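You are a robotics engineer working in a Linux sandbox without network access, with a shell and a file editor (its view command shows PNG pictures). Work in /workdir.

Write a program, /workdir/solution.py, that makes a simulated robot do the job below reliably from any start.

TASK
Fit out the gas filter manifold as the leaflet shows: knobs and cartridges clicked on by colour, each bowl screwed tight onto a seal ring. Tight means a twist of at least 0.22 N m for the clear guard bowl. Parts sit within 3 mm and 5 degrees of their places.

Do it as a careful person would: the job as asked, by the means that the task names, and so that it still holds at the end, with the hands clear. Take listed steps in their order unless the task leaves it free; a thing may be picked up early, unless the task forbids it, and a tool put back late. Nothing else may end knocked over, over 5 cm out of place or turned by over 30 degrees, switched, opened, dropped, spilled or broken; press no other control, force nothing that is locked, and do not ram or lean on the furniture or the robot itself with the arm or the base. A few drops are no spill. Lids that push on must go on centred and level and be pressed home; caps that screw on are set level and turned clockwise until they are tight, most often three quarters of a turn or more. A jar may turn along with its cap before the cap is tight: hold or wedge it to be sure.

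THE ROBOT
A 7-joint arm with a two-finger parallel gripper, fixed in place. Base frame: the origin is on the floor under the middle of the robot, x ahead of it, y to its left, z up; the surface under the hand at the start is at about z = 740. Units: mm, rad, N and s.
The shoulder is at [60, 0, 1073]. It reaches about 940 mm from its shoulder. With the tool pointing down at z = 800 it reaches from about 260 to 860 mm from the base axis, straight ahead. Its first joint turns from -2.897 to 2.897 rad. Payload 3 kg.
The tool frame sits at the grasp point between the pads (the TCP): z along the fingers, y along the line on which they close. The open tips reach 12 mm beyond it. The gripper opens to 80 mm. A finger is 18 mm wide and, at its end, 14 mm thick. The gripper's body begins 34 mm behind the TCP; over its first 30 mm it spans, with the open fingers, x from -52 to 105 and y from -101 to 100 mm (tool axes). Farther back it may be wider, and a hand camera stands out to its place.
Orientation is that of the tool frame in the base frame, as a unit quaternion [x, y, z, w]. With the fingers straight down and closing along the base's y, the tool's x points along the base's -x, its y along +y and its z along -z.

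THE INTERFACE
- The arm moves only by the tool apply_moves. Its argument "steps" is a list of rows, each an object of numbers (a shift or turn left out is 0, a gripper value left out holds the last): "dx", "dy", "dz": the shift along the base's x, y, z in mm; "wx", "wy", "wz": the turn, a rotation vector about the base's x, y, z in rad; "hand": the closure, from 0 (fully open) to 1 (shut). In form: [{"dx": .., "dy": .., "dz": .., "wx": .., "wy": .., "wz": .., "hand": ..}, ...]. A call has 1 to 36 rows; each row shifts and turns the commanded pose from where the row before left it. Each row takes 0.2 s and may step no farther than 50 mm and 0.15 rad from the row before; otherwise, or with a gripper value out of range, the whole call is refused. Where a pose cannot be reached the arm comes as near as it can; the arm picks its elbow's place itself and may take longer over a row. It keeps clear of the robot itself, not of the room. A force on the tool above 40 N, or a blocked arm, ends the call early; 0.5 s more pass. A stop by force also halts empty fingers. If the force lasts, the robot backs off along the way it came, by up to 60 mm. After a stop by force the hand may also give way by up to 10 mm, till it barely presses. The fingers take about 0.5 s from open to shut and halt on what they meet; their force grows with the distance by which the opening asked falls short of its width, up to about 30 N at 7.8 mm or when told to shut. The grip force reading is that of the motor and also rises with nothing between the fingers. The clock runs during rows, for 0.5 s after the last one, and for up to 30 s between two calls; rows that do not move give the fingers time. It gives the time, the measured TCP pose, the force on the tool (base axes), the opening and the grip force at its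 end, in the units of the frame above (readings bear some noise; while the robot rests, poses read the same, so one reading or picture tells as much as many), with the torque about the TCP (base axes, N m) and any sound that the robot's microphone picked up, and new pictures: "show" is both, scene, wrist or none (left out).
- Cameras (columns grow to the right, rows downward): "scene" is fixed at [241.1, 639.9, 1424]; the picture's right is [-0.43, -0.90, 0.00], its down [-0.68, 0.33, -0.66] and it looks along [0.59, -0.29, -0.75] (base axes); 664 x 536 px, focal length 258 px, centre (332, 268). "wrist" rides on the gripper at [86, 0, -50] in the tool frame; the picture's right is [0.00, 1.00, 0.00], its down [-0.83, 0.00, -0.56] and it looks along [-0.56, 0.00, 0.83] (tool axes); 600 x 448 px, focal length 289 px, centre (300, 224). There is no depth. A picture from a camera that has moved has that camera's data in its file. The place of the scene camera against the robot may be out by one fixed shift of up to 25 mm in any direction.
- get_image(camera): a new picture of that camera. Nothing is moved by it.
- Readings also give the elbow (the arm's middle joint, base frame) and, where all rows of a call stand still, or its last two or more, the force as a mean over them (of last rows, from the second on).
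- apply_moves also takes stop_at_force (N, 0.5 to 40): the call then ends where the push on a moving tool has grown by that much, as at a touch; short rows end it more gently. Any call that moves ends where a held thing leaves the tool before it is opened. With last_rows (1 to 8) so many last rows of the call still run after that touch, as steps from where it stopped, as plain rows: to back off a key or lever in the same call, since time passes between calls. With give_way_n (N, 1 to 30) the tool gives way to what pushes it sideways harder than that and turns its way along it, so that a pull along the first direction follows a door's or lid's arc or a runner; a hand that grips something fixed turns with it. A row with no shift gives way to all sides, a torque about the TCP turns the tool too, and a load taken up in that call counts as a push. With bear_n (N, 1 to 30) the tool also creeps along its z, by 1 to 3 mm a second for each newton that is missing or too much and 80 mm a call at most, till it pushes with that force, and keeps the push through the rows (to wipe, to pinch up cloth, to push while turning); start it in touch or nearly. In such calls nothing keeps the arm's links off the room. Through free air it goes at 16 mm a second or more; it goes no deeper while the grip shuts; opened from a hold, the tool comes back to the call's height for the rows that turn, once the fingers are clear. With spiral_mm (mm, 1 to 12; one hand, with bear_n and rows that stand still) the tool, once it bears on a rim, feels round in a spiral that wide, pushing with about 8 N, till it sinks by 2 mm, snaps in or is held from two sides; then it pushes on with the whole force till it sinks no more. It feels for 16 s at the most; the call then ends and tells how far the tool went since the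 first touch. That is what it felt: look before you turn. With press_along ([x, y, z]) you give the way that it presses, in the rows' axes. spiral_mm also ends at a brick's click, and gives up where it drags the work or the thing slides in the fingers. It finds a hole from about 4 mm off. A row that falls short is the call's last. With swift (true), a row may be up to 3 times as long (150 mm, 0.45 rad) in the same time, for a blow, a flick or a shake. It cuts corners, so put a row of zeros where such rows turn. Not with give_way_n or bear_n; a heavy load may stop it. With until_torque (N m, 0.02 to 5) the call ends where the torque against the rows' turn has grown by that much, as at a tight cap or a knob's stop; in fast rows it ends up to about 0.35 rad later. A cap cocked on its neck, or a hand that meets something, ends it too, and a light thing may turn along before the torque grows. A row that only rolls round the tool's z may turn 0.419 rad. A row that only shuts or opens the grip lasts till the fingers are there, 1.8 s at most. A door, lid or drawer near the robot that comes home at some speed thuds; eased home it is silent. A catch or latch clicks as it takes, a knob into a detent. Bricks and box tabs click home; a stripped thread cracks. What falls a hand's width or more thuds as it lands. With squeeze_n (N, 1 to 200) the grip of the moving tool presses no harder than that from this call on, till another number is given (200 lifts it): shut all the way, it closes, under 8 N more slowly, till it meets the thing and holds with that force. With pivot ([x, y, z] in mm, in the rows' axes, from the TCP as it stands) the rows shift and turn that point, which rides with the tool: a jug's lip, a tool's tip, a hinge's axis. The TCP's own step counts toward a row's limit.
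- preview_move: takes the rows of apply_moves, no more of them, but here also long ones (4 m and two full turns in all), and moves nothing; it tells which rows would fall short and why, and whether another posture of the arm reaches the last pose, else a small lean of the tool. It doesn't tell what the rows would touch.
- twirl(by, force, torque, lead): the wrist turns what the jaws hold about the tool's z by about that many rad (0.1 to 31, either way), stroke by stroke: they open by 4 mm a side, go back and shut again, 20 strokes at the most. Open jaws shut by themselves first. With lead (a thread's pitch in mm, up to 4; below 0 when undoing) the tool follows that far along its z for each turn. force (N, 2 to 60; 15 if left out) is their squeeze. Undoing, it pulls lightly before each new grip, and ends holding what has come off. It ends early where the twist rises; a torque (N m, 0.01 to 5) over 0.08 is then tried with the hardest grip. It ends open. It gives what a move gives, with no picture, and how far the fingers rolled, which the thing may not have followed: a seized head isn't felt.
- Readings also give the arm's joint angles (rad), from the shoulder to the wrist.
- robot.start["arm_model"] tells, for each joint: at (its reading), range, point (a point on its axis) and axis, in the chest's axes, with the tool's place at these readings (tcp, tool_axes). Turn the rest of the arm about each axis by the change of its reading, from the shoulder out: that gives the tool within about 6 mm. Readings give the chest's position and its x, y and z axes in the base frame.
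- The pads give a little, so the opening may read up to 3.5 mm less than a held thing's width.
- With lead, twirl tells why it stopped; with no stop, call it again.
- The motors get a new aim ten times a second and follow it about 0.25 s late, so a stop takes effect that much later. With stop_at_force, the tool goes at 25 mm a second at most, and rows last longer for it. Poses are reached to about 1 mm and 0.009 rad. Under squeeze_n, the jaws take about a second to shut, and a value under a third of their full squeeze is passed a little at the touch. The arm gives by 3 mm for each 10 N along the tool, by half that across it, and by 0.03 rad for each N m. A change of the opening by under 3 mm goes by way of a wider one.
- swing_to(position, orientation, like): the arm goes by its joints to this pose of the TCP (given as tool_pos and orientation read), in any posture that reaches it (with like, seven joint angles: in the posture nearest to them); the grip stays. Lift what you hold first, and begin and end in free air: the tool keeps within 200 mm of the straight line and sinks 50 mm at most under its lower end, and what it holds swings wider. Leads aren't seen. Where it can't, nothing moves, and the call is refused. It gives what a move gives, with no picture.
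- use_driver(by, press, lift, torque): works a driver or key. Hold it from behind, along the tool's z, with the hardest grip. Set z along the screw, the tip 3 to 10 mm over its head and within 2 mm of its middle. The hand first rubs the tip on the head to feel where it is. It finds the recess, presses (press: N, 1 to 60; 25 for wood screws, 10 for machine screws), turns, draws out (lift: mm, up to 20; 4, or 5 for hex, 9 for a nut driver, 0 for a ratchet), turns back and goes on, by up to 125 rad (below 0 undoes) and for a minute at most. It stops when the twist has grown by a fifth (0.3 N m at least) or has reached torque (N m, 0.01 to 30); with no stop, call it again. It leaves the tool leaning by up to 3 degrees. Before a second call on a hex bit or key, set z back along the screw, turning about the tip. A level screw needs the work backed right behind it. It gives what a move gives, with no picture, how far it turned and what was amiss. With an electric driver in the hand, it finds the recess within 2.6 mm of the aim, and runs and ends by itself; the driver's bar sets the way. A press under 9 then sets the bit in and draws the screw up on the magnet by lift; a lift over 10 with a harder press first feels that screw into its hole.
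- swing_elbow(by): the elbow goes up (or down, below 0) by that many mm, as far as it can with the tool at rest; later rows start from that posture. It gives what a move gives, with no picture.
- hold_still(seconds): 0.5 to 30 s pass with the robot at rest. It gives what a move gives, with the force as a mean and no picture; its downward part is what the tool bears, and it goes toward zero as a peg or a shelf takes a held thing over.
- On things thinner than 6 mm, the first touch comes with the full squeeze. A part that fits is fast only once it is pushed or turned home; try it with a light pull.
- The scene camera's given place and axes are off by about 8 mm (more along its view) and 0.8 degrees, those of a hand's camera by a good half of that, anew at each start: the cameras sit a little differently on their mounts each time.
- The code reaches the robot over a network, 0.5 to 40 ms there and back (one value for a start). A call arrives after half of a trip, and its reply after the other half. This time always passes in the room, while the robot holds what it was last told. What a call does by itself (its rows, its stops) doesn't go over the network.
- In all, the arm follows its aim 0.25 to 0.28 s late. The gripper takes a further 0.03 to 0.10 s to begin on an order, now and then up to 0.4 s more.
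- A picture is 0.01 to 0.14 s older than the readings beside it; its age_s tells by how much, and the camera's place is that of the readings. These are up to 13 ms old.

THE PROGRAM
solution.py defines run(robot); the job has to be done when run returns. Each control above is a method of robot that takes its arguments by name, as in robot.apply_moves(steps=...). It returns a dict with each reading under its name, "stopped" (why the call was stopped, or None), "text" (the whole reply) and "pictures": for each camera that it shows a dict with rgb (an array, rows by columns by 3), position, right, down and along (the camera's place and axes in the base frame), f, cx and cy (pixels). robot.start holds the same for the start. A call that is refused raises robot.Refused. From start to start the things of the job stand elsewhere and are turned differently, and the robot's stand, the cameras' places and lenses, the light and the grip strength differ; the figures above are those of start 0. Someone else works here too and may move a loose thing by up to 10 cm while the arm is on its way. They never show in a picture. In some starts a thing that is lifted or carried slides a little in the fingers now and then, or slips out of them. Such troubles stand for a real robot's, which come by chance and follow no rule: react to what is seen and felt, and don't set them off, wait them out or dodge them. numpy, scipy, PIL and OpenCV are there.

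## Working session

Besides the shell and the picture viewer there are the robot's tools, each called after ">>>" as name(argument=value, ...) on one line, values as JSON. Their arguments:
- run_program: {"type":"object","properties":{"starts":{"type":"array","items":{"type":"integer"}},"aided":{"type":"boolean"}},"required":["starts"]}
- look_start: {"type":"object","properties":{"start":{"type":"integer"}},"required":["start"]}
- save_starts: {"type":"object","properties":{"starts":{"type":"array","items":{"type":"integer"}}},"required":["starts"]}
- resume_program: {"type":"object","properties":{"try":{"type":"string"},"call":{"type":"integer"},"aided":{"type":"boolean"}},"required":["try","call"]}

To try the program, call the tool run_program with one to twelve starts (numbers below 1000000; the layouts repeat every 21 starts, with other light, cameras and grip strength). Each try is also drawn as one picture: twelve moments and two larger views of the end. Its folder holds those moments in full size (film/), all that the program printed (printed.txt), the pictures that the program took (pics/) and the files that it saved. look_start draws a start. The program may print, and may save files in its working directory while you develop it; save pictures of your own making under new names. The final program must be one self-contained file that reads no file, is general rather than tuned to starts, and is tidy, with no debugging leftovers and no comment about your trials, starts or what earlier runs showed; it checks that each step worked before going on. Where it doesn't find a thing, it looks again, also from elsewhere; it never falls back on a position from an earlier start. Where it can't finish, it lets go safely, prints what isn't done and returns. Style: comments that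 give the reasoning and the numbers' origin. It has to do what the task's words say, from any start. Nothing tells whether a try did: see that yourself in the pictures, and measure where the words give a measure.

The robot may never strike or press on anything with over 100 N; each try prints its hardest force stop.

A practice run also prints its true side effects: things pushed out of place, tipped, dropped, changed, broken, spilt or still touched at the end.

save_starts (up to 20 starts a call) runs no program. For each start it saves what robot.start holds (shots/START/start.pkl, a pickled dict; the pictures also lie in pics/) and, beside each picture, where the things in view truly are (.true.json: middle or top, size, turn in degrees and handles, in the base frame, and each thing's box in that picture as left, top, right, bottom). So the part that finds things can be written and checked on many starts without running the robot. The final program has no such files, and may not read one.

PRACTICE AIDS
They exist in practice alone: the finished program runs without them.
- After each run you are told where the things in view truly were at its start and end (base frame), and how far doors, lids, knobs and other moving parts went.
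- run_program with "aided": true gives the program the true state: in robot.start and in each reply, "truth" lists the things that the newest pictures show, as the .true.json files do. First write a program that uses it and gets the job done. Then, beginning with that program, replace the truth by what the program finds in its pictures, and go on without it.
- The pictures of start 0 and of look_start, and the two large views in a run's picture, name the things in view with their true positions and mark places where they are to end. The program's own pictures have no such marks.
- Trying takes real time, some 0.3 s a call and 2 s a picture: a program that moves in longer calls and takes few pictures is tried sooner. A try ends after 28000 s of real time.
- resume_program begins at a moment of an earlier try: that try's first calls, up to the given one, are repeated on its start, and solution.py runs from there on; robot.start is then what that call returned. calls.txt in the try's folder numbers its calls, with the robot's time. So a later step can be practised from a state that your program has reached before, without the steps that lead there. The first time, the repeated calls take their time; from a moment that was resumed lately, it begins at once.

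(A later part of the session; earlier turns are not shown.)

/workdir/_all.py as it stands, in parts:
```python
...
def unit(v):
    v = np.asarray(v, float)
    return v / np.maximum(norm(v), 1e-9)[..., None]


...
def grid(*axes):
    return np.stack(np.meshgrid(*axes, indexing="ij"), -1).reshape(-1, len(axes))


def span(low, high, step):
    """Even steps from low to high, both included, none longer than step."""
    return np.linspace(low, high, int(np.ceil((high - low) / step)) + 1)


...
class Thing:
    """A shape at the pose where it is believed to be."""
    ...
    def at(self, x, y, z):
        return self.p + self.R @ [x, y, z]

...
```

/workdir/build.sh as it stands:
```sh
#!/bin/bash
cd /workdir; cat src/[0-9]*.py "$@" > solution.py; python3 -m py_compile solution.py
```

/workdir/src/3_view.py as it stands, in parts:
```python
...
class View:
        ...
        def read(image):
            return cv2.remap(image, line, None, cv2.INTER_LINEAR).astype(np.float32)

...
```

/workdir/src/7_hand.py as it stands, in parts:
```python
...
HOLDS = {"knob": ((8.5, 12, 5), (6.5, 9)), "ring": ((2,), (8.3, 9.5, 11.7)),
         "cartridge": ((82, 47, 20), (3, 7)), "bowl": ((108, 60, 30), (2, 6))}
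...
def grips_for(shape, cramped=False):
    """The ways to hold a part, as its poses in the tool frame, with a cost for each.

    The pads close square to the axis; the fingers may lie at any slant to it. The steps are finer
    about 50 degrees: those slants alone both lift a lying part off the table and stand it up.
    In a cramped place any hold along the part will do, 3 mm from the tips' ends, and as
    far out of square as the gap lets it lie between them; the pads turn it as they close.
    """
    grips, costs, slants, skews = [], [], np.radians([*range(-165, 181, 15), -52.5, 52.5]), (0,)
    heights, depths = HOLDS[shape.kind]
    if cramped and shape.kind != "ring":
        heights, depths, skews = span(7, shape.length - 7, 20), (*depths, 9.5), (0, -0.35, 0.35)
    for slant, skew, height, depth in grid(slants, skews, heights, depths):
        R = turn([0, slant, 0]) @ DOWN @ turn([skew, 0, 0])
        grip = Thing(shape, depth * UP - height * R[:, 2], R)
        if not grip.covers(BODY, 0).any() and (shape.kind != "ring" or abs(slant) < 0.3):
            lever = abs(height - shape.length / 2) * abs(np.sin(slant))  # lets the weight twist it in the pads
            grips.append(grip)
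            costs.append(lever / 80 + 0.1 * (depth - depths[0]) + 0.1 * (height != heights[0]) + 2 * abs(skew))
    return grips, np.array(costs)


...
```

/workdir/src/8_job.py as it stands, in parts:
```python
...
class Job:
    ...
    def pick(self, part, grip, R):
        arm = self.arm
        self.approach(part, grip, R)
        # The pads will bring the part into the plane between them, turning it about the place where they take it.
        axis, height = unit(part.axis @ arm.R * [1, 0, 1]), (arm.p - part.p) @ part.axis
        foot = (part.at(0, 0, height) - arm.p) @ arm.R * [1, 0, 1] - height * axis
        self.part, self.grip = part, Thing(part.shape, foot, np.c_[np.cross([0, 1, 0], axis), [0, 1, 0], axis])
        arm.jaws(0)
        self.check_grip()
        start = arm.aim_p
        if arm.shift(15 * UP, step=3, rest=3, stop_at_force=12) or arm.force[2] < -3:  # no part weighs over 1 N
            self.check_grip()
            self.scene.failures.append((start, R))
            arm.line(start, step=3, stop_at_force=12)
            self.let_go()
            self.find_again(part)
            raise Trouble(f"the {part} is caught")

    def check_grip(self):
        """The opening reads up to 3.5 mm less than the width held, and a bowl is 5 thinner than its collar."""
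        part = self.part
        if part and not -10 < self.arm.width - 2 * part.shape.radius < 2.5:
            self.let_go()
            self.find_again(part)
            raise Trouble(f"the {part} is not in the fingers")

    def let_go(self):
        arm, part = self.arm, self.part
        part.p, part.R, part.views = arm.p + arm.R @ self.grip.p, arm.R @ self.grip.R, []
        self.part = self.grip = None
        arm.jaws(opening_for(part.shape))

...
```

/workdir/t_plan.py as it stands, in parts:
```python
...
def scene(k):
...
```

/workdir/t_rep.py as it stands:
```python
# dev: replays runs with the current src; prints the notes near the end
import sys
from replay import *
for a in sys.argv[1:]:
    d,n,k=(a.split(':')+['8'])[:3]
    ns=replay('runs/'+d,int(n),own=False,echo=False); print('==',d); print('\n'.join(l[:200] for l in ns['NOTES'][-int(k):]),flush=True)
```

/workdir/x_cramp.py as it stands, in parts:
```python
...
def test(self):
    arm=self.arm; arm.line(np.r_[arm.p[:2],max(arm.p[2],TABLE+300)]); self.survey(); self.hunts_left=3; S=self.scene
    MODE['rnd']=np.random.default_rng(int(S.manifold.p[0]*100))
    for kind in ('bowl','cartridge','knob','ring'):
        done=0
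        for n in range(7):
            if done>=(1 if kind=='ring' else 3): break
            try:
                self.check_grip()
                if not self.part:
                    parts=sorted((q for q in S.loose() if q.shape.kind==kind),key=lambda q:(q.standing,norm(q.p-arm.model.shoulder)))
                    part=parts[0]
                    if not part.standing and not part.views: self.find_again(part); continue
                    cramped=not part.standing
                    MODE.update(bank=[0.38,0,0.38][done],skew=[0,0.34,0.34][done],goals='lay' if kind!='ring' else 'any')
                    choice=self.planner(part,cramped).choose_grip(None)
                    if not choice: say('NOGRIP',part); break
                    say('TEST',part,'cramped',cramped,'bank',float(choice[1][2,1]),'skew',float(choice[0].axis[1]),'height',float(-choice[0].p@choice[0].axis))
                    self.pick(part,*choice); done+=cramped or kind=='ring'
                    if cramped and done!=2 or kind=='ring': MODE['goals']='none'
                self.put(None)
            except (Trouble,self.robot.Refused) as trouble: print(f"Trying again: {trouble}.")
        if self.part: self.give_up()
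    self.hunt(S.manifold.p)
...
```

```bash
cd /workdir && cat > ed.py <<'EOF'
def edit(p,*pairs):
    s=open(p).read()
    for a,b in pairs:
        assert s.count(a)==1,(s.count(a),a); s=s.replace(a,b)
    open(p,'w').write(s)
EOF
python3 - <<'EOF'
from ed import edit
edit('src/7_hand.py',('''    In a cramped place any hold along the part will do, 3 mm from the tips' ends, and as
    far out of square as the gap lets it lie between them; the pads turn it as they close.
    """
    grips, costs, slants, skews = [], [], np.radians([*range(-165, 181, 15), -52.5, 52.5]), (0,)
    heights, depths = HOLDS[shape.kind]
    if cramped and shape.kind != "ring":
        heights, depths, skews = span(7, shape.length - 7, 20), (*depths, 9.5), (0, -0.35, 0.35)
    for slant, skew, height, depth in grid(slants, skews, heights, depths):
''','''    In a cramped place any hold along the part will do, up to 3 mm from the tips' ends, and as
    far out of square as the gap lets it lie between them; the pads turn it as they close.
    """
    grips, costs, slants = [], [], np.radians([*range(-165, 181, 15), -52.5, 52.5])
    heights, depths = HOLDS[shape.kind]
    holds = grid(slants, [0], heights, depths)
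    if cramped and shape.kind != "ring":
        holds = grid(slants, [0, -0.35, 0.35], span(7, shape.length - 7, 20), [*depths, 9.5])
    if cramped and shape.kind == "knob":  # short enough to be taken by its ends, should it lie along a wall
        holds = np.r_[holds, grid([0], [-np.pi / 2, np.pi / 2], [shape.length / 2], depths)]
    for slant, skew, height, depth in holds:
'''),(''' + 2 * abs(skew))
    return grips, np.array(costs)
''',''' + abs(skew))
    return grips, np.array(costs)


def by_ends(grip):
    return abs(grip.axis[1]) > 0.9
'''))
edit('src/8_job.py',('''        # The pads will bring the part into the plane between them, turning it about the place where they take it.
        axis, height = unit(part.axis @ arm.R * [1, 0, 1]), (arm.p - part.p) @ part.axis
        foot = (part.at(0, 0, height) - arm.p) @ arm.R * [1, 0, 1] - height * axis
        self.part, self.grip = part, Thing(part.shape, foot, np.c_[np.cross([0, 1, 0], axis), [0, 1, 0], axis])
''','''        if not by_ends(grip):  # the pads bring the axis into the plane between them, turning it where they take it
            axis, height = unit(part.axis @ arm.R * [1, 0, 1]), (arm.p - part.p) @ part.axis
            foot = (part.at(0, 0, height) - arm.p) @ arm.R * [1, 0, 1] - height * axis
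            grip = Thing(part.shape, foot, np.c_[np.cross([0, 1, 0], axis), [0, 1, 0], axis])
        self.part, self.grip = part, grip
'''),('''        part = self.part
        if part and not -10 < self.arm.width - 2 * part.shape.radius < 2.5:
            self.let_go()
''','''        part = self.part
        if not part:
            return
        width = part.shape.length if by_ends(self.grip) else 2 * part.shape.radius
        if not -10 < self.arm.width - width < 2.5:
            self.let_go()
'''))
EOF
(timeout 500 python3 t_rep.py 026_start139:286:6 > /tmp/c2.txt 2>&1 &  timeout 500 python3 t_cover.py knob 0 2 4 7 9 12 15 18 > /tmp/c1.txt 2>&1; wait); cat /tmp/c2.txt; cat /tmp/c1.txt | paste - - - -
```

```text
DIVERGED at 286 apply_moves preview_move
== 026_start139
[ 280    518]   above 7.40 tips 6.23
[ 281    519] PRINT Trying again: the ring did not go onto its seat.
[ 281    519] GOAL seat [25.0, 0.0, 28.0] 0
[ 285    524]   held ring w 40.50 slide 1.16 ASKEW [-2.3, 2.3, 1.2] 23
[ 285    524] PRINT Trying again: the ring has gone askew in the fingers.
[ 285    524] GOAL lay [-149.0, 102.0, 16.0] 38
0 knob 0.65 0.85 2.8 43	2 knob 0.675 0.975 2.3 38	4 knob 0.675 1.0 2.6 38	7 knob 0.6 0.875 2.3 41
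9 knob 0.625 0.775 1.8 33	12 knob 0.675 0.975 2.5 33	15 knob 0.675 0.825 2.0 32	18 knob 0.75 0.925 1.8 29
```

```bash
cd /workdir && sed -e "s/for kind in ('bowl','cartridge','knob','ring'):/for kind in ('knob',):/" -e "s/MODE.update(bank=\[0.38,0,0.38\]\[done\],skew=\[0,0.34,0.34\]\[done\],goals='lay' if kind!='ring' else 'any')/MODE.update(bank=[0,0,0.2][done],skew=[1,1,0.34][done],goals='any')/" -e "s/if cramped and done!=2 or kind=='ring': MODE\['goals'\]='none'/if done==1: MODE['goals']='none'/" -e "s/key=lambda q:(q.standing,/key=lambda q:(q.standing,/" x_cramp.py > x_ends.py && ./build.sh dev_spy.py x_ends.py && grep -h SURVEY runs/02[236]_*/notes.txt /dev/null | wc -l; grep SURVEY runs/02[36]_*/notes.txt | grep "knob:9\|knob:8" | sed 's/mount.*\] \[/ [/' | cut -c1-150
```

```text
36
runs/023_start120/notes.txt:[  42     50] SURVEY 12  ['orange knob:92', 'blue knob:28', 'bowl:91']
runs/026_start141/notes.txt:[  48     54] SURVEY 12  ['orange knob:91', 'blue knob:31', 'bowl:91']
```

>>> run_program(starts=[141,120], aided=true)

```text
start 141: the program ran to its end; ended at 320 s after 162 calls; force stops 0; side effects: none; picture: runs/028_start141/film.png
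truly, at the start (base frame, mm): black seal ring middle [75.0, 715.0, 760.0], turned -44.0 degrees; black seal ring middle [128.0, 663.0, 760.0], turned -44.0 degrees; black seal ring middle [180.0, 611.0, 760.0], turned -44.0 degrees; blue valve knob middle [548.0, 194.0, 754.0], turned -27.0 degrees; blue oil cartridge middle [660.0, 273.0, 797.0], turned -128.0 degrees; clear guard bowl middle [153.0, 857.0, 799.0], turned 162.0 degrees; orange valve knob middle [493.0, 221.0, 752.0], turned -37.0 degrees; orange water cartridge middle [760.0, 183.0, 787.0], turned 64.0 degrees; clear guard bowl middle [265.0, 806.0, 761.0], turned 129.0 degrees; green valve knob middle [663.0, 161.0, 758.0], turned 59.0 degrees; green oxygen cartridge middle [543.0, 335.0, 797.0], turned 46.0 degrees; clear guard bowl middle [254.0, 642.0, 809.0], turned 121.0 degrees; filter manifold middle [424.0, 509.0, 764.0], turned -45.0 degrees; bowl board middle [154.0, 690.0, 751.0], turned -44.0 degrees
truly, at the end (base frame, mm): black seal ring middle [75.0, 715.0, 760.0], turned -44.0 degrees; black seal ring middle [128.0, 663.0, 760.0], turned -44.0 degrees; black seal ring middle [180.0, 611.0, 760.0], turned -44.0 degrees; blue oil cartridge middle [660.0, 273.0, 797.0], turned -128.0 degrees; clear guard bowl middle [153.0, 857.0, 799.0], turned 162.0 degrees; orange valve knob middle [260.0, 452.0, 752.0], turned -141.0 degrees; orange water cartridge middle [760.0, 183.0, 787.0], turned 64.0 degrees; clear guard bowl middle [265.0, 806.0, 761.0], turned 129.0 degrees; green valve knob middle [663.0, 161.0, 758.0], turned 59.0 degrees; clear guard bowl middle [254.0, 642.0, 809.0], turned 121.0 degrees; filter manifold middle [424.0, 509.0, 764.0], turned -45.0 degrees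; cartridge board middle [615.0, 262.0, 749.0], turned -45.0 degrees; gas filter leaflet middle [789.0, 541.0, 873.0], turned -37.0 degrees; bowl board middle [154.0, 690.0, 751.0], turned -44.0 degrees

start 120: the program ran to its end; ended at 336 s after 163 calls; force stops 0; side effects: none; picture: runs/028_start120/film.png
truly, at the start (base frame, mm): black seal ring middle [75.0, 715.0, 760.0], turned -44.0 degrees; black seal ring middle [128.0, 663.0, 760.0], turned -44.0 degrees; black seal ring middle [180.0, 611.0, 760.0], turned -44.0 degrees; blue valve knob middle [548.0, 194.0, 754.0], turned -27.0 degrees; blue oil cartridge middle [660.0, 273.0, 797.0], turned -128.0 degrees; clear guard bowl middle [153.0, 857.0, 799.0], turned 162.0 degrees; orange valve knob middle [493.0, 221.0, 752.0], turned -37.0 degrees; orange water cartridge middle [760.0, 183.0, 787.0], turned 64.0 degrees; clear guard bowl middle [265.0, 806.0, 761.0], turned 129.0 degrees; green valve knob middle [663.0, 161.0, 758.0], turned 59.0 degrees; green oxygen cartridge middle [543.0, 335.0, 797.0], turned 46.0 degrees; clear guard bowl middle [254.0, 642.0, 809.0], turned 121.0 degrees; bowl board middle [154.0, 690.0, 751.0], turned -44.0 degrees
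truly, at the end (base frame, mm): black seal ring middle [75.0, 715.0, 760.0], turned -44.0 degrees; black seal ring middle [128.0, 663.0, 760.0], turned -44.0 degrees; black seal ring middle [180.0, 611.0, 760.0], turned -44.0 degrees; blue oil cartridge middle [660.0, 273.0, 797.0], turned -128.0 degrees; clear guard bowl middle [153.0, 857.0, 799.0], turned 162.0 degrees; orange valve knob middle [268.0, 463.0, 752.0], turned 41.0 degrees; orange water cartridge middle [760.0, 183.0, 787.0], turned 64.0 degrees; clear guard bowl middle [265.0, 806.0, 761.0], turned 129.0 degrees; clear guard bowl middle [254.0, 642.0, 809.0], turned 121.0 degrees; filter manifold middle [424.0, 509.0, 764.0], turned -45.0 degrees; gas filter leaflet middle [789.0, 541.0, 873.0], turned -37.0 degrees; bowl board middle [154.0, 690.0, 751.0], turned -44.0 degrees
```

```bash
cd /workdir && for s in 141 120; do echo == $s; grep -h "TEST\|NOGRIP\|Trying\|gripped\|GOAL\|held\|heard\|Error\|found" runs/028_start$s/notes.txt | cut -c14-130; done | head -64
```

```text
== 141
  found orange knob [-157.0, -251.0, 13.0] False err [0.0, 0.0, 1.3] tilt 88.90 / 90 missing 0
 TEST orange knob cramped True bank -0.01 skew -0.34 height 5.42
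  gripped w 26.90 grip [-6.6, 0.0, 5.7]
 GOAL lay [-153.0, 76.0, 15.0] 106
   held orange knob w 26.90 slide 0.00 err [-0.1, 0.2, 0.3] tilt 105.20 / 105
   held orange knob w 26.90 slide 0.00 err [-0.1, -0.2, 0.0] tilt 105.50 / 105
  found orange knob [-147.0, 77.0, 13.0] False err [0.1, 0.4, 1.2] tilt 89.70 / 90 missing 0
 TEST orange knob cramped True bank 0.01 skew 1.00 height 8.50
  gripped w 16.70 grip [0.0, -8.5, 6.5]
 GOAL lay [-152.0, 76.0, 12.0] 90
   held orange knob w 16.70 slide 0.00 err [0.2, -0.4, 0.3] tilt 89.70 / 90
   held orange knob w 16.70 slide 0.00 err [0.3, -0.1, 1.1] tilt 89.70 / 90
  found orange knob [-150.0, 76.0, 12.0] False err [0.3, 0.0, 0.5] tilt 88.60 / 90 missing 0
 TEST orange knob cramped True bank -0.13 skew -0.34 height 7.69
  gripped w 27.20 grip [9.6, 0.0, 8.2]
 GOAL lay [-152.0, 76.0, 12.0] 90
   held orange knob w 27.20 slide 0.00 err [-0.4, 0.4, -0.2] tilt 89.90 / 91
   held orange knob w 27.20 slide 0.00 err [-0.1, -0.3, 0.0] tilt 89.90 / 91
  found orange knob [-153.0, 76.0, 12.0] False err [3.0, 2.2, -0.1] tilt 89.90 / 90 missing 0
== 120
  found orange knob [-155.0, -252.0, 13.0] False err [0.0, 0.4, 1.1] tilt 88.90 / 90 missing 0
 TEST orange knob cramped True bank 0.01 skew 0.34 height 7.00
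  gripped w 26.80 grip [6.9, -0.0, 6.3]
 GOAL lay [-150.0, 79.0, 14.0] 90
   held orange knob w 26.70 slide 0.00 err [-0.0, 0.3, 0.5] tilt 89.60 / 91
   held orange knob w 26.70 slide 0.00 err [-0.2, 0.2, 0.4] tilt 89.60 / 91
  found orange knob [-151.0, 80.0, 13.0] False err [0.2, 0.3, 0.7] tilt 91.10 / 90 missing 0
 TEST orange knob cramped True bank 0.02 skew -1.00 height 8.50
  gripped w 16.60 grip [0.0, 8.5, 9.0]
 GOAL lay [-152.0, 78.0, 12.0] 90
   held orange knob w 16.60 slide 0.00 err [-0.9, -0.3, 0.6] tilt 90.10 / 90
   held orange knob w 16.60 slide 0.00 err [-0.5, -0.1, -0.1] tilt 90.10 / 90
  found orange knob [-151.0, 78.0, 13.0] False err [0.6, 0.2, 0.7] tilt 89.10 / 90 missing 0
 TEST orange knob cramped True bank -0.13 skew -0.34 height 10.00
  gripped w 26.50 grip [10.0, 0.0, 5.8]
 GOAL lay [-152.0, 78.0, 12.0] 90
   held orange knob w 26.50 slide 0.00 err [0.3, 0.3, -0.5] tilt 90.20 / 92
   held orange knob w 26.50 slide 0.00 err [-0.3, 0.1, -0.4] tilt 90.20 / 92
  found orange knob [-143.0, 78.0, 12.0] False err [-0.4, 0.5, 0.5] tilt 87.90 / 90 missing 0
```

```bash
cd /workdir && python3 - <<'EOF'
from ed import edit
edit('src/8_job.py',('''        if not -10 < self.arm.width - width < 2.5:
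            self.let_go()
''','''        if not -10 < self.arm.width - width < 2.5:
            self.scene.failures.append((self.arm.p, self.arm.R))
            self.let_go()
'''))
edit('src/7_hand.py',('''as
    far out of square as the gap lets it lie between them; the pads turn it as they close.''','''as
    far out of square as the gap lets it lie between them; the pads turn a long part as they close.'''))
EOF
./build.sh dev_spy.py
```

```text
(no output)
```

>>> run_program(starts=[133,139,150,151,152,153,154,155,156,157,158,159])

```text
start 133: the program ran to its end; ended at 872 s after 506 calls; force stops 0; side effects: none; picture: runs/029_start133/film.png
truly, at the start (base frame, mm): black seal ring middle [527.0, 577.0, 760.0], turned -94.0 degrees; black seal ring middle [522.0, 503.0, 760.0], turned -94.0 degrees; black seal ring middle [518.0, 429.0, 760.0], turned -94.0 degrees; blue valve knob middle [446.0, -91.0, 748.0], turned 105.0 degrees; blue oil cartridge middle [603.0, -73.0, 797.0], turned 134.0 degrees; clear guard bowl middle [697.0, 638.0, 799.0], turned -115.0 degrees; orange valve knob middle [476.0, -25.0, 754.0], turned -162.0 degrees; orange water cartridge middle [616.0, -206.0, 797.0], turned -33.0 degrees; clear guard bowl middle [694.0, 568.0, 799.0], turned 99.0 degrees; green valve knob middle [462.0, -202.0, 748.0], turned 67.0 degrees; green oxygen cartridge middle [603.0, 3.0, 797.0], turned -66.0 degrees; clear guard bowl middle [670.0, 437.0, 799.0], turned -173.0 degrees; cartridge board middle [570.0, -100.0, 749.0], turned -90.0 degrees; filter manifold middle [610.0, 210.0, 764.0], turned -90.0 degrees
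truly, at the end (base frame, mm): black seal ring middle [527.0, 577.0, 760.0], turned -94.0 degrees; black seal ring middle [522.0, 503.0, 760.0], turned -94.0 degrees; black seal ring middle [518.0, 429.0, 760.0], turned -94.0 degrees; blue valve knob middle [574.0, 298.0, 781.0], turned 150.0 degrees; blue oil cartridge middle [603.0, -73.0, 797.0], turned 134.0 degrees; clear guard bowl middle [697.0, 638.0, 799.0], turned -115.0 degrees; orange valve knob middle [458.0, 163.0, 752.0], turned 30.0 degrees; clear guard bowl middle [694.0, 568.0, 799.0], turned 99.0 degrees; green valve knob middle [574.0, 122.0, 781.0], turned 52.0 degrees; green oxygen cartridge middle [603.0, 3.0, 797.0], turned -66.0 degrees; clear guard bowl middle [670.0, 437.0, 799.0], turned -173.0 degrees; filter manifold middle [610.0, 210.0, 764.0], turned -90.0 degrees; cartridge board middle [570.0, -100.0, 749.0], turned -90.0 degrees; bowl board middle [560.0, 501.0, 751.0], turned -94.0 degrees; gas filter leaflet middle [887.0, 18.0, 873.0], turned -89.0 degrees
Giving up: the tries at the knobs are used up.

start 139: the program ran to its end; ended at 1413 s after 620 calls; force stops 0; side effects: none; picture: runs/029_start139/film.png
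truly, at the start (base frame, mm): black seal ring middle [483.0, 586.0, 760.0], turned -98.0 degrees; black seal ring middle [473.0, 512.0, 760.0], turned -98.0 degrees; blue valve knob middle [483.0, -23.0, 758.0], turned 111.0 degrees; blue oil cartridge middle [586.0, -23.0, 797.0], turned 134.0 degrees; clear guard bowl middle [533.0, 718.0, 799.0], turned -167.0 degrees; orange valve knob middle [391.0, 36.0, 748.0], turned 98.0 degrees; orange water cartridge middle [608.0, -216.0, 753.0], turned -176.0 degrees; clear guard bowl middle [626.0, 558.0, 799.0], turned 107.0 degrees; green valve knob middle [530.0, -169.0, 753.0], turned 173.0 degrees; green oxygen cartridge middle [534.0, 55.0, 797.0], turned 77.0 degrees; clear guard bowl middle [541.0, 513.0, 809.0], turned 12.0 degrees; filter manifold middle [560.0, 260.0, 764.0], turned -90.0 degrees; cartridge board middle [522.0, -48.0, 749.0], turned -87.0 degrees
truly, at the end (base frame, mm): blue valve knob middle [526.0, 349.0, 781.0], turned 140.0 degrees; blue oil cartridge middle [587.0, 348.0, 826.0], turned 163.0 degrees; clear guard bowl middle [587.0, 348.0, 829.0], turned -6.0 degrees; orange valve knob middle [525.0, 261.0, 781.0], turned -114.0 degrees; orange water cartridge middle [586.0, 260.0, 826.0], turned -5.0 degrees; clear guard bowl middle [586.0, 260.0, 829.0], turned 80.0 degrees; green valve knob middle [524.0, 173.0, 781.0], turned 137.0 degrees; green oxygen cartridge middle [585.0, 173.0, 826.0], turned 91.0 degrees; clear guard bowl middle [585.0, 172.0, 829.0], turned -35.0 degrees; filter manifold middle [561.0, 261.0, 764.0], turned -91.0 degrees; cartridge board middle [522.0, -48.0, 749.0], turned -87.0 degrees; gas filter leaflet middle [941.0, 39.0, 873.0], turned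 -80.0 degrees; bowl board middle [520.0, 581.0, 751.0], turned -98.0 degrees
Done: all knobs, rings, cartridges and bowls are fitted.

start 150: the program ran to its end; ended at 1187 s after 525 calls; force stops 0; side effects: none; picture: runs/029_start150/film.png
truly, at the start (base frame, mm): black seal ring middle [482.0, 544.0, 760.0], turned -90.0 degrees; black seal ring middle [482.0, 470.0, 760.0], turned -90.0 degrees; black seal ring middle [482.0, 396.0, 760.0], turned -90.0 degrees; blue valve knob middle [486.0, -128.0, 758.0], turned 77.0 degrees; blue oil cartridge middle [628.0, -112.0, 787.0], turned 97.0 degrees; clear guard bowl middle [658.0, 547.0, 799.0], turned -5.0 degrees; orange valve knob middle [425.0, -88.0, 754.0], turned 155.0 degrees; orange water cartridge middle [545.0, -182.0, 797.0], turned -72.0 degrees; clear guard bowl middle [683.0, 490.0, 761.0], turned -88.0 degrees; green valve knob middle [518.0, -291.0, 748.0], turned 167.0 degrees; green oxygen cartridge middle [569.0, -49.0, 797.0], turned 160.0 degrees; clear guard bowl middle [602.0, 408.0, 809.0], turned -94.0 degrees; cartridge board middle [520.0, -150.0, 749.0], turned -90.0 degrees; filter manifold middle [560.0, 160.0, 764.0], turned -90.0 degrees; gas filter leaflet middle [868.0, -65.0, 873.0], turned -100.0 degrees
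truly, at the end (base frame, mm): black seal ring middle [585.0, 159.0, 768.0], turned 150.0 degrees; blue valve knob middle [524.0, 248.0, 781.0], turned 17.0 degrees; blue oil cartridge middle [586.0, 247.0, 826.0], turned 142.0 degrees; clear guard bowl middle [585.0, 159.0, 829.0], turned 11.0 degrees; orange valve knob middle [524.0, 160.0, 781.0], turned -135.0 degrees; orange water cartridge middle [586.0, 160.0, 826.0], turned -42.0 degrees; clear guard bowl middle [585.0, 247.0, 829.0], turned 64.0 degrees; green valve knob middle [524.0, 72.0, 781.0], turned 61.0 degrees; green oxygen cartridge middle [585.0, 71.0, 826.0], turned 175.0 degrees; clear guard bowl middle [585.0, 71.0, 829.0], turned -123.0 degrees; filter manifold middle [560.0, 159.0, 764.0], turned -90.0 degrees; cartridge board middle [520.0, -150.0, 749.0], turned -90.0 degrees; gas filter leaflet middle [868.0, -65.0, 873.0], turned -100.0 degrees; bowl board middle [520.0, 470.0, 751.0], turned -90.0 degrees
Done: all knobs, rings, cartridges and bowls are fitted.

start 151: the program ran to its end; ended at 1306 s after 582 calls; force stops 0; side effects: none; picture: runs/029_start151/film.png
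truly, at the start (base frame, mm): black seal ring middle [756.0, 28.0, 760.0], turned -130.0 degrees; black seal ring middle [708.0, -28.0, 760.0], turned -130.0 degrees; black seal ring middle [660.0, -85.0, 760.0], turned -130.0 degrees; blue valve knob middle [279.0, -499.0, 758.0], turned -119.0 degrees; blue oil cartridge middle [404.0, -611.0, 753.0], turned 46.0 degrees; clear guard bowl middle [924.0, -99.0, 762.0], turned 47.0 degrees; orange valve knob middle [281.0, -410.0, 758.0], turned 131.0 degrees; orange water cartridge middle [227.0, -629.0, 787.0], turned -10.0 degrees; clear guard bowl middle [772.0, -104.0, 809.0], turned -158.0 degrees; green valve knob middle [148.0, -508.0, 748.0], turned 148.0 degrees; green oxygen cartridge middle [354.0, -482.0, 797.0], turned 153.0 degrees; clear guard bowl middle [709.0, -156.0, 809.0], turned 140.0 degrees; cartridge board middle [297.0, -509.0, 749.0], turned -135.0 degrees
truly, at the end (base frame, mm): blue valve knob middle [582.0, -231.0, 781.0], turned 1.0 degrees; blue oil cartridge middle [624.0, -276.0, 826.0], turned 85.0 degrees; clear guard bowl middle [624.0, -276.0, 829.0], turned -168.0 degrees; orange valve knob middle [519.0, -292.0, 781.0], turned 161.0 degrees; orange water cartridge middle [561.0, -337.0, 826.0], turned 34.0 degrees; clear guard bowl middle [561.0, -336.0, 829.0], turned -164.0 degrees; green valve knob middle [455.0, -353.0, 781.0], turned 133.0 degrees; green oxygen cartridge middle [497.0, -397.0, 826.0], turned 167.0 degrees; clear guard bowl middle [497.0, -397.0, 829.0], turned 89.0 degrees; filter manifold middle [544.0, -318.0, 764.0], turned -136.0 degrees; cartridge board middle [297.0, -509.0, 749.0], turned -135.0 degrees; gas filter leaflet middle [608.0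, -711.0, 873.0], turned -124.0 degrees; bowl board middle [737.0, -53.0, 751.0], turned -130.0 degrees
truly, parts that move: white sample mailer right front ear turns from 90 (shut) to 0 (open) degrees: -0 at the start, -0 to -0 on the way, -0 at the end; white sample mailer left front ear turns from 90 (shut) to 0 (open) degrees: -0 at the start, -0 to -0 on the way, -0 at the end; white sample mailer front wall turns from 90 (shut) to 0 (open) degrees: 0 at the start, 0 to 0 on the way, 0 at the end
Done: all knobs, rings, cartridges and bowls are fitted.

start 152: the program ran to its end; ended at 1273 s after 569 calls; force stops 0; side effects: none; picture: runs/029_start152/film.png
truly, at the start (base frame, mm): black seal ring middle [20.0, 696.0, 760.0], turned -44.0 degrees; black seal ring middle [73.0, 644.0, 760.0], turned -44.0 degrees; black seal ring middle [127.0, 593.0, 760.0], turned -44.0 degrees; blue valve knob middle [488.0, 213.0, 758.0], turned -23.0 degrees; blue oil cartridge middle [641.0, 341.0, 787.0], turned -107.0 degrees; clear guard bowl middle [-12.0, 812.0, 761.0], turned -129.0 degrees; orange valve knob middle [429.0, 225.0, 748.0], turned 114.0 degrees; orange water cartridge middle [698.0, 310.0, 787.0], turned 11.0 degrees; clear guard bowl middle [179.0, 825.0, 799.0], turned 105.0 degrees; green valve knob middle [651.0, 123.0, 748.0], turned 132.0 degrees; green oxygen cartridge middle [582.0, 414.0, 753.0], turned 133.0 degrees; clear guard bowl middle [234.0, 747.0, 799.0], turned -108.0 degrees; cartridge board middle [526.0, 267.0, 749.0], turned -50.0 degrees
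truly, at the end (base frame, mm): blue valve knob middle [265.0, 546.0, 781.0], turned 21.0 degrees; blue oil cartridge middle [309.0, 590.0, 826.0], turned -63.0 degrees; clear guard bowl middle [308.0, 589.0, 829.0], turned 180.0 degrees; orange valve knob middle [327.0, 484.0, 781.0], turned 128.0 degrees; orange water cartridge middle [371.0, 527.0, 826.0], turned 40.0 degrees; clear guard bowl middle [370.0, 527.0, 829.0], turned 114.0 degrees; green valve knob middle [389.0, 422.0, 781.0], turned 176.0 degrees; green oxygen cartridge middle [433.0, 465.0, 826.0], turned 176.0 degrees; clear guard bowl middle [432.0, 465.0, 829.0], turned -128.0 degrees; filter manifold middle [353.0, 509.0, 764.0], turned -45.0 degrees; cartridge board middle [526.0, 267.0, 749.0], turned -50.0 degrees; gas filter leaflet middle [701.0, 596.0, 873.0], turned -56.0 degrees; bowl board middle [100.0, 672.0, 751.0], turned -44.0 degrees
Done: all knobs, rings, cartridges and bowls are fitted.

start 153: the program ran to its end; ended at 1270 s after 552 calls; force stops 0; side effects: none; picture: runs/029_start153/film.png
truly, at the start (base frame, mm): black seal ring middle [515.0, 646.0, 760.0], turned -86.0 degrees; black seal ring middle [520.0, 572.0, 760.0], turned -86.0 degrees; black seal ring middle [525.0, 498.0, 760.0], turned -86.0 degrees; blue valve knob middle [532.0, -50.0, 758.0], turned -90.0 degrees; blue oil cartridge middle [610.0, -32.0, 797.0], turned -59.0 degrees; clear guard bowl middle [689.0, 607.0, 799.0], turned 149.0 degrees; orange valve knob middle [465.0, 28.0, 752.0], turned -89.0 degrees; orange water cartridge middle [600.0, -220.0, 787.0], turned -59.0 degrees; clear guard bowl middle [604.0, 578.0, 809.0], turned -86.0 degrees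; green valve knob middle [564.0, -118.0, 758.0], turned 83.0 degrees; green oxygen cartridge middle [682.0, -2.0, 787.0], turned 43.0 degrees; clear guard bowl middle [683.0, 476.0, 799.0], turned -131.0 degrees; cartridge board middle [570.0, -50.0, 749.0], turned -90.0 degrees; filter manifold middle [610.0, 260.0, 764.0], turned -90.0 degrees
truly, at the end (base frame, mm): blue valve knob middle [575.0, 348.0, 781.0], turned 62.0 degrees; blue oil cartridge middle [636.0, 348.0, 825.0], turned -29.0 degrees; clear guard bowl middle [636.0, 348.0, 829.0], turned 73.0 degrees; orange valve knob middle [574.0, 260.0, 781.0], turned 61.0 degrees; orange water cartridge middle [635.0, 260.0, 826.0], turned -15.0 degrees; clear guard bowl middle [635.0, 260.0, 829.0], turned -99.0 degrees; green valve knob middle [573.0, 172.0, 781.0], turned 158.0 degrees; green oxygen cartridge middle [635.0, 172.0, 826.0], turned 58.0 degrees; clear guard bowl middle [634.0, 172.0, 829.0], turned -157.0 degrees; filter manifold middle [610.0, 260.0, 764.0], turned -90.0 degrees; cartridge board middle [570.0, -50.0, 749.0], turned -90.0 degrees; gas filter leaflet middle [960.0, 56.0, 873.0], turned -93.0 degrees; bowl board middle [558.0, 574.0, 751.0], turned -86.0 degrees
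Done: all knobs, rings, cartridges and bowls are fitted.

start 154: the program ran to its end; ended at 1054 s after 435 calls; force stops 0; side effects: none; picture: runs/029_start154/film.png
truly, at the start (base frame, mm): black seal ring middle [518.0, 429.0, 760.0], turned -94.0 degrees; blue valve knob middle [446.0, -91.0, 748.0], turned 105.0 degrees; blue oil cartridge middle [603.0, -73.0, 797.0], turned 134.0 degrees; clear guard bowl middle [697.0, 638.0, 799.0], turned -115.0 degrees; orange valve knob middle [476.0, -25.0, 754.0], turned -162.0 degrees; orange water cartridge middle [616.0, -206.0, 797.0], turned -33.0 degrees; clear guard bowl middle [694.0, 568.0, 799.0], turned 99.0 degrees; green valve knob middle [462.0, -202.0, 748.0], turned 67.0 degrees; green oxygen cartridge middle [603.0, 3.0, 797.0], turned -66.0 degrees; clear guard bowl middle [671.0, 436.0, 799.0], turned -174.0 degrees; cartridge board middle [570.0, -100.0, 749.0], turned -90.0 degrees; filter manifold middle [610.0, 210.0, 764.0], turned -90.0 degrees
truly, at the end (base frame, mm): blue valve knob middle [575.0, 298.0, 781.0], turned 164.0 degrees; blue oil cartridge middle [636.0, 297.0, 826.0], turned 178.0 degrees; clear guard bowl middle [636.0, 297.0, 829.0], turned 95.0 degrees; orange valve knob middle [574.0, 210.0, 781.0], turned -76.0 degrees; orange water cartridge middle [635.0, 209.0, 826.0], turned -3.0 degrees; clear guard bowl middle [635.0, 209.0, 829.0], turned 100.0 degrees; green valve knob middle [573.0, 122.0, 781.0], turned 22.0 degrees; green oxygen cartridge middle [634.0, 122.0, 826.0], turned -51.0 degrees; clear guard bowl middle [634.0, 121.0, 829.0], turned 145.0 degrees; filter manifold middle [610.0, 210.0, 764.0], turned -91.0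 degrees; gas filter leaflet middle [887.0, 17.0, 873.0], turned -89.0 degrees; cartridge board middle [570.0, -100.0, 749.0], turned -90.0 degrees; bowl board middle [561.0, 501.0, 751.0], turned -94.0 degrees
truly, parts that move: white sample mailer front wall turns from 90 (shut) to 0 (open) degrees: 0 at the start, 0 to 0 on the way, 0 at the end
Done: all knobs, rings, cartridges and bowls are fitted.

start 155: the program ran to its end; ended at 1257 s after 552 calls; force stops 0; side effects: none; picture: runs/029_start155/film.png
truly, at the start (base frame, mm): blue valve knob middle [530.0, 238.0, 758.0], turned 73.0 degrees; blue oil cartridge middle [621.0, 280.0, 797.0], turned 149.0 degrees; clear guard bowl middle [90.0, 783.0, 809.0], turned 43.0 degrees; orange valve knob middle [403.0, 267.0, 753.0], turned 151.0 degrees; orange water cartridge middle [691.0, 275.0, 787.0], turned -105.0 degrees; clear guard bowl middle [191.0, 795.0, 799.0], turned 145.0 degrees; green valve knob middle [595.0, 140.0, 748.0], turned -149.0 degrees; green oxygen cartridge middle [522.0, 474.0, 753.0], turned -39.0 degrees; clear guard bowl middle [194.0, 653.0, 809.0], turned 27.0 degrees; cartridge board middle [544.0, 262.0, 749.0], turned -45.0 degrees; filter manifold middle [354.0, 509.0, 764.0], turned -45.0 degrees; gas filter leaflet middle [720.0, 548.0, 873.0], turned -45.0 degrees
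truly, at the end (base frame, mm): blue valve knob middle [266.0, 546.0, 781.0], turned 117.0 degrees; blue oil cartridge middle [310.0, 589.0, 826.0], turned 179.0 degrees; clear guard bowl middle [372.0, 526.0, 829.0], turned 22.0 degrees; orange valve knob middle [328.0, 483.0, 781.0], turned 180.0 degrees; orange water cartridge middle [372.0, 526.0, 826.0], turned -75.0 degrees; clear guard bowl middle [310.0, 588.0, 829.0], turned 144.0 degrees; green valve knob middle [390.0, 420.0, 781.0], turned -60.0 degrees; green oxygen cartridge middle [433.0, 463.0, 826.0], turned 4.0 degrees; clear guard bowl middle [433.0, 463.0, 829.0], turned -24.0 degrees; filter manifold middle [354.0, 508.0, 764.0], turned -46.0 degrees; cartridge board middle [544.0, 262.0, 749.0], turned -45.0 degrees; gas filter leaflet middle [720.0, 548.0, 873.0], turned -45.0 degrees; bowl board middle [123.0, 680.0, 751.0], turned -47.0 degrees
truly, parts that move: white sample mailer right outer wall turns from 90 (shut) to 0 (open) degrees: -0 at the start, -0 to -0 on the way, -0 at the end; white sample mailer right inner wall turns from 90 (shut) to 0 (open) degrees: 0 at the start, 0 to 0 on the way, 0 at the end; white sample mailer right front ear turns from 90 (shut) to 0 (open) degrees: -0 at the start, -0 to -0 on the way, -0 at the end; white sample mailer left front ear turns from 90 (shut) to 0 (open) degrees: -0 at the start, -0 to -0 on the way, -0 at the end; white sample mailer front wall turns from 90 (shut) to 0 (open) degrees: 0 at the start, 0 to 0 on the way, 0 at the end; white sample mailer left inner wall turns from 90 (shut) to 0 (open) degrees: 0 at the start, 0 to 0 on the way, 0 at the end; white sample mailer left outer wall turns from 90 (shut) to 0 (open) degrees: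 -0 at the start, -0 to -0 on the way, -0 at the end
Done: all knobs, rings, cartridges and bowls are fitted.

start 156: the program ran to its end; ended at 1138 s after 519 calls; force stops 0; side effects: none; picture: runs/029_start156/film.png
truly, at the start (base frame, mm): black seal ring middle [531.0, 604.0, 760.0], turned -90.0 degrees; black seal ring middle [531.0, 530.0, 760.0], turned -90.0 degrees; black seal ring middle [531.0, 456.0, 760.0], turned -90.0 degrees; blue valve knob middle [490.0, -122.0, 758.0], turned -92.0 degrees; blue oil cartridge middle [640.0, -98.0, 797.0], turned -3.0 degrees; clear guard bowl middle [674.0, 666.0, 799.0], turned 47.0 degrees; orange valve knob middle [474.0, -24.0, 753.0], turned 49.0 degrees; orange water cartridge middle [625.0, -234.0, 787.0], turned 137.0 degrees; clear guard bowl middle [685.0, 511.0, 799.0], turned 79.0 degrees; green valve knob middle [571.0, -236.0, 748.0], turned -66.0 degrees; green oxygen cartridge middle [648.0, -45.0, 797.0], turned -79.0 degrees; clear guard bowl middle [618.0, 488.0, 809.0], turned -96.0 degrees; filter manifold middle [610.0, 210.0, 764.0], turned -90.0 degrees; bowl board middle [569.0, 530.0, 751.0], turned -90.0 degrees
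truly, at the end (base frame, mm): blue valve knob middle [575.0, 298.0, 781.0], turned -48.0 degrees; blue oil cartridge middle [636.0, 297.0, 825.0], turned 86.0 degrees; clear guard bowl middle [636.0, 297.0, 829.0], turned -98.0 degrees; orange valve knob middle [575.0, 210.0, 781.0], turned 53.0 degrees; orange water cartridge middle [636.0, 209.0, 826.0], turned -178.0 degrees; clear guard bowl middle [636.0, 209.0, 829.0], turned 96.0 degrees; green valve knob middle [574.0, 122.0, 781.0], turned 53.0 degrees; green oxygen cartridge middle [635.0, 121.0, 826.0], turned -65.0 degrees; clear guard bowl middle [635.0, 121.0, 829.0], turned -148.0 degrees; filter manifold middle [611.0, 209.0, 764.0], turned -91.0 degrees; cartridge board middle [570.0, -100.0, 749.0], turned -90.0 degrees; gas filter leaflet middle [905.0, -18.0, 873.0], turned -79.0 degrees; bowl board middle [569.0, 530.0, 751.0], turned -90.0 degrees
Done: all knobs, rings, cartridges and bowls are fitted.

start 157: the program ran to its end; ended at 1260 s after 571 calls; force stops 0; side effects: none; picture: runs/029_start157/film.png
truly, at the start (base frame, mm): black seal ring middle [85.0, 764.0, 760.0], turned -39.0 degrees; black seal ring middle [142.0, 717.0, 760.0], turned -39.0 degrees; black seal ring middle [200.0, 670.0, 760.0], turned -39.0 degrees; blue valve knob middle [595.0, 248.0, 754.0], turned 150.0 degrees; blue oil cartridge middle [648.0, 332.0, 797.0], turned -42.0 degrees; clear guard bowl middle [116.0, 855.0, 809.0], turned 33.0 degrees; orange valve knob middle [543.0, 322.0, 758.0], turned -68.0 degrees; orange water cartridge middle [725.0, 298.0, 797.0], turned -17.0 degrees; clear guard bowl middle [285.0, 828.0, 799.0], turned 32.0 degrees;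 green valve knob middle [661.0, 218.0, 758.0], turned -143.0 degrees; green oxygen cartridge middle [594.0, 388.0, 797.0], turned -33.0 degrees; clear guard bowl middle [363.0, 762.0, 761.0], turned -75.0 degrees; filter manifold middle [424.0, 580.0, 764.0], turned -45.0 degrees; bowl board middle [167.0, 746.0, 751.0], turned -39.0 degrees
truly, at the end (base frame, mm): blue valve knob middle [335.0, 617.0, 781.0], turned 176.0 degrees; blue oil cartridge middle [379.0, 660.0, 826.0], turned -13.0 degrees; clear guard bowl middle [441.0, 598.0, 829.0], turned -72.0 degrees; orange valve knob middle [397.0, 555.0, 781.0], turned -24.0 degrees; orange water cartridge middle [441.0, 598.0, 826.0], turned 12.0 degrees; clear guard bowl middle [503.0, 536.0, 829.0], turned 62.0 degrees; green valve knob middle [460.0, 492.0, 781.0], turned -130.0 degrees; green oxygen cartridge middle [503.0, 536.0, 826.0], turned -19.0 degrees; clear guard bowl middle [378.0, 660.0, 829.0], turned 134.0 degrees; filter manifold middle [423.0, 580.0, 764.0], turned -45.0 degrees; gas filter leaflet middle [820.0, 679.0, 873.0], turned -27.0 degrees; bowl board middle [167.0, 746.0, 751.0], turned -39.0 degrees
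Done: all knobs, rings, cartridges and bowls are fitted.

start 158: the program ran to its end; ended at 1356 s after 1171 calls; force stops 0; side effects: none; picture: runs/029_start158/film.png
truly, at the start (base frame, mm): black seal ring middle [528.0, 536.0, 760.0], turned -91.0 degrees; black seal ring middle [527.0, 462.0, 760.0], turned -91.0 degrees; black seal ring middle [526.0, 388.0, 760.0], turned -91.0 degrees; blue valve knob middle [468.0, -140.0, 752.0], turned -95.0 degrees; blue oil cartridge middle [580.0, -161.0, 797.0], turned 25.0 degrees; clear guard bowl middle [604.0, 641.0, 762.0], turned -178.0 degrees; orange valve knob middle [553.0, -84.0, 758.0], turned -122.0 degrees; orange water cartridge middle [585.0, -281.0, 787.0], turned -87.0 degrees; clear guard bowl middle [620.0, 437.0, 809.0], turned -7.0 degrees; green valve knob middle [483.0, -284.0, 748.0], turned -162.0 degrees; green oxygen cartridge middle [683.0, -84.0, 787.0], turned 143.0 degrees; clear guard bowl middle [711.0, 404.0, 799.0], turned -60.0 degrees; filter manifold middle [610.0, 160.0, 764.0], turned -90.0 degrees; cartridge board middle [570.0, -150.0, 749.0], turned -90.0 degrees; gas filter leaflet middle [867.0, -65.0, 873.0], turned -103.0 degrees
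truly, at the end (base frame, mm): black seal ring middle [634.0, 248.0, 768.0], turned -166.0 degrees; black seal ring middle [634.0, 73.0, 768.0], turned -135.0 degrees; blue valve knob middle [574.0, 249.0, 781.0], turned -56.0 degrees; blue oil cartridge middle [635.0, 248.0, 826.0], turned 70.0 degrees; clear guard bowl middle [604.0, 641.0, 762.0], turned -178.0 degrees; orange valve knob middle [573.0, 161.0, 781.0], turned -47.0 degrees; orange water cartridge middle [635.0, 161.0, 826.0], turned -42.0 degrees; clear guard bowl middle [634.0, 72.0, 829.0], turned -67.0 degrees; green valve knob middle [573.0, 73.0, 781.0], turned 167.0 degrees; green oxygen cartridge middle [634.0, 73.0, 826.0], turned 158.0 degrees; clear guard bowl middle [634.0, 160.0, 829.0], turned -71.0 degrees; filter manifold middle [609.0, 161.0, 764.0], turned -90.0 degrees; gas filter leaflet middle [867.0, -65.0, 873.0], turned -103.0 degrees; bowl board middle [565.0, 462.0, 751.0], turned -91.0 degrees; cartridge board middle [570.0, -150.0, 749.0], turned -90.0 degrees
Giving up: the tries at the bowls are used up.

start 159: the program ran to its end; ended at 1157 s after 508 calls; force stops 0; side effects: none; picture: runs/029_start159/film.png
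truly, at the start (base frame, mm): blue valve knob middle [498.0, 302.0, 758.0], turned -97.0 degrees; blue oil cartridge middle [560.0, 339.0, 797.0], turned 22.0 degrees; clear guard bowl middle [95.0, 827.0, 809.0], turned 88.0 degrees; orange valve knob middle [433.0, 316.0, 758.0], turned -37.0 degrees; orange water cartridge middle [683.0, 246.0, 787.0], turned 129.0 degrees; clear guard bowl middle [188.0, 839.0, 762.0], turned -43.0 degrees; green valve knob middle [593.0, 234.0, 758.0], turned 35.0 degrees; green oxygen cartridge middle [461.0, 365.0, 797.0], turned -51.0 degrees; clear guard bowl middle [224.0, 740.0, 799.0], turned 120.0 degrees; cartridge board middle [515.0, 302.0, 749.0], turned -37.0 degrees; filter manifold middle [318.0, 544.0, 764.0], turned -45.0 degrees
truly, at the end (base frame, mm): blue valve knob middle [231.0, 581.0, 781.0], turned -37.0 degrees; blue oil cartridge middle [274.0, 624.0, 826.0], turned 66.0 degrees; clear guard bowl middle [336.0, 562.0, 829.0], turned 74.0 degrees; orange valve knob middle [293.0, 519.0, 781.0], turned 97.0 degrees; orange water cartridge middle [336.0, 562.0, 826.0], turned 172.0 degrees; clear guard bowl middle [274.0, 624.0, 829.0], turned 90.0 degrees; green valve knob middle [355.0, 456.0, 781.0], turned 124.0 degrees; green oxygen cartridge middle [398.0, 499.0, 826.0], turned -37.0 degrees; clear guard bowl middle [398.0, 499.0, 829.0], turned 109.0 degrees; filter manifold middle [318.0, 544.0, 764.0], turned -45.0 degrees; gas filter leaflet middle [667.0, 612.0, 873.0], turned -55.0 degrees; cartridge board middle [515.0, 302.0, 749.0], turned -37.0 degrees; bowl board middle [71.0, 735.0, 751.0], turned -45.0 degrees
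truly, parts that move: white sample mailer right front ear turns from 90 (shut) to 0 (open) degrees: -0 at the start, -0 to -0 on the way, -0 at the end; white sample mailer front wall turns from 90 (shut) to 0 (open) degrees: 0 at the start, 0 to 0 on the way, 0 at the end; white sample mailer left front ear turns from 90 (shut) to 0 (open) degrees: -0 at the start, -0 to -0 on the way, -0 at the end
Done: all knobs, rings, cartridges and bowls are fitted.
```

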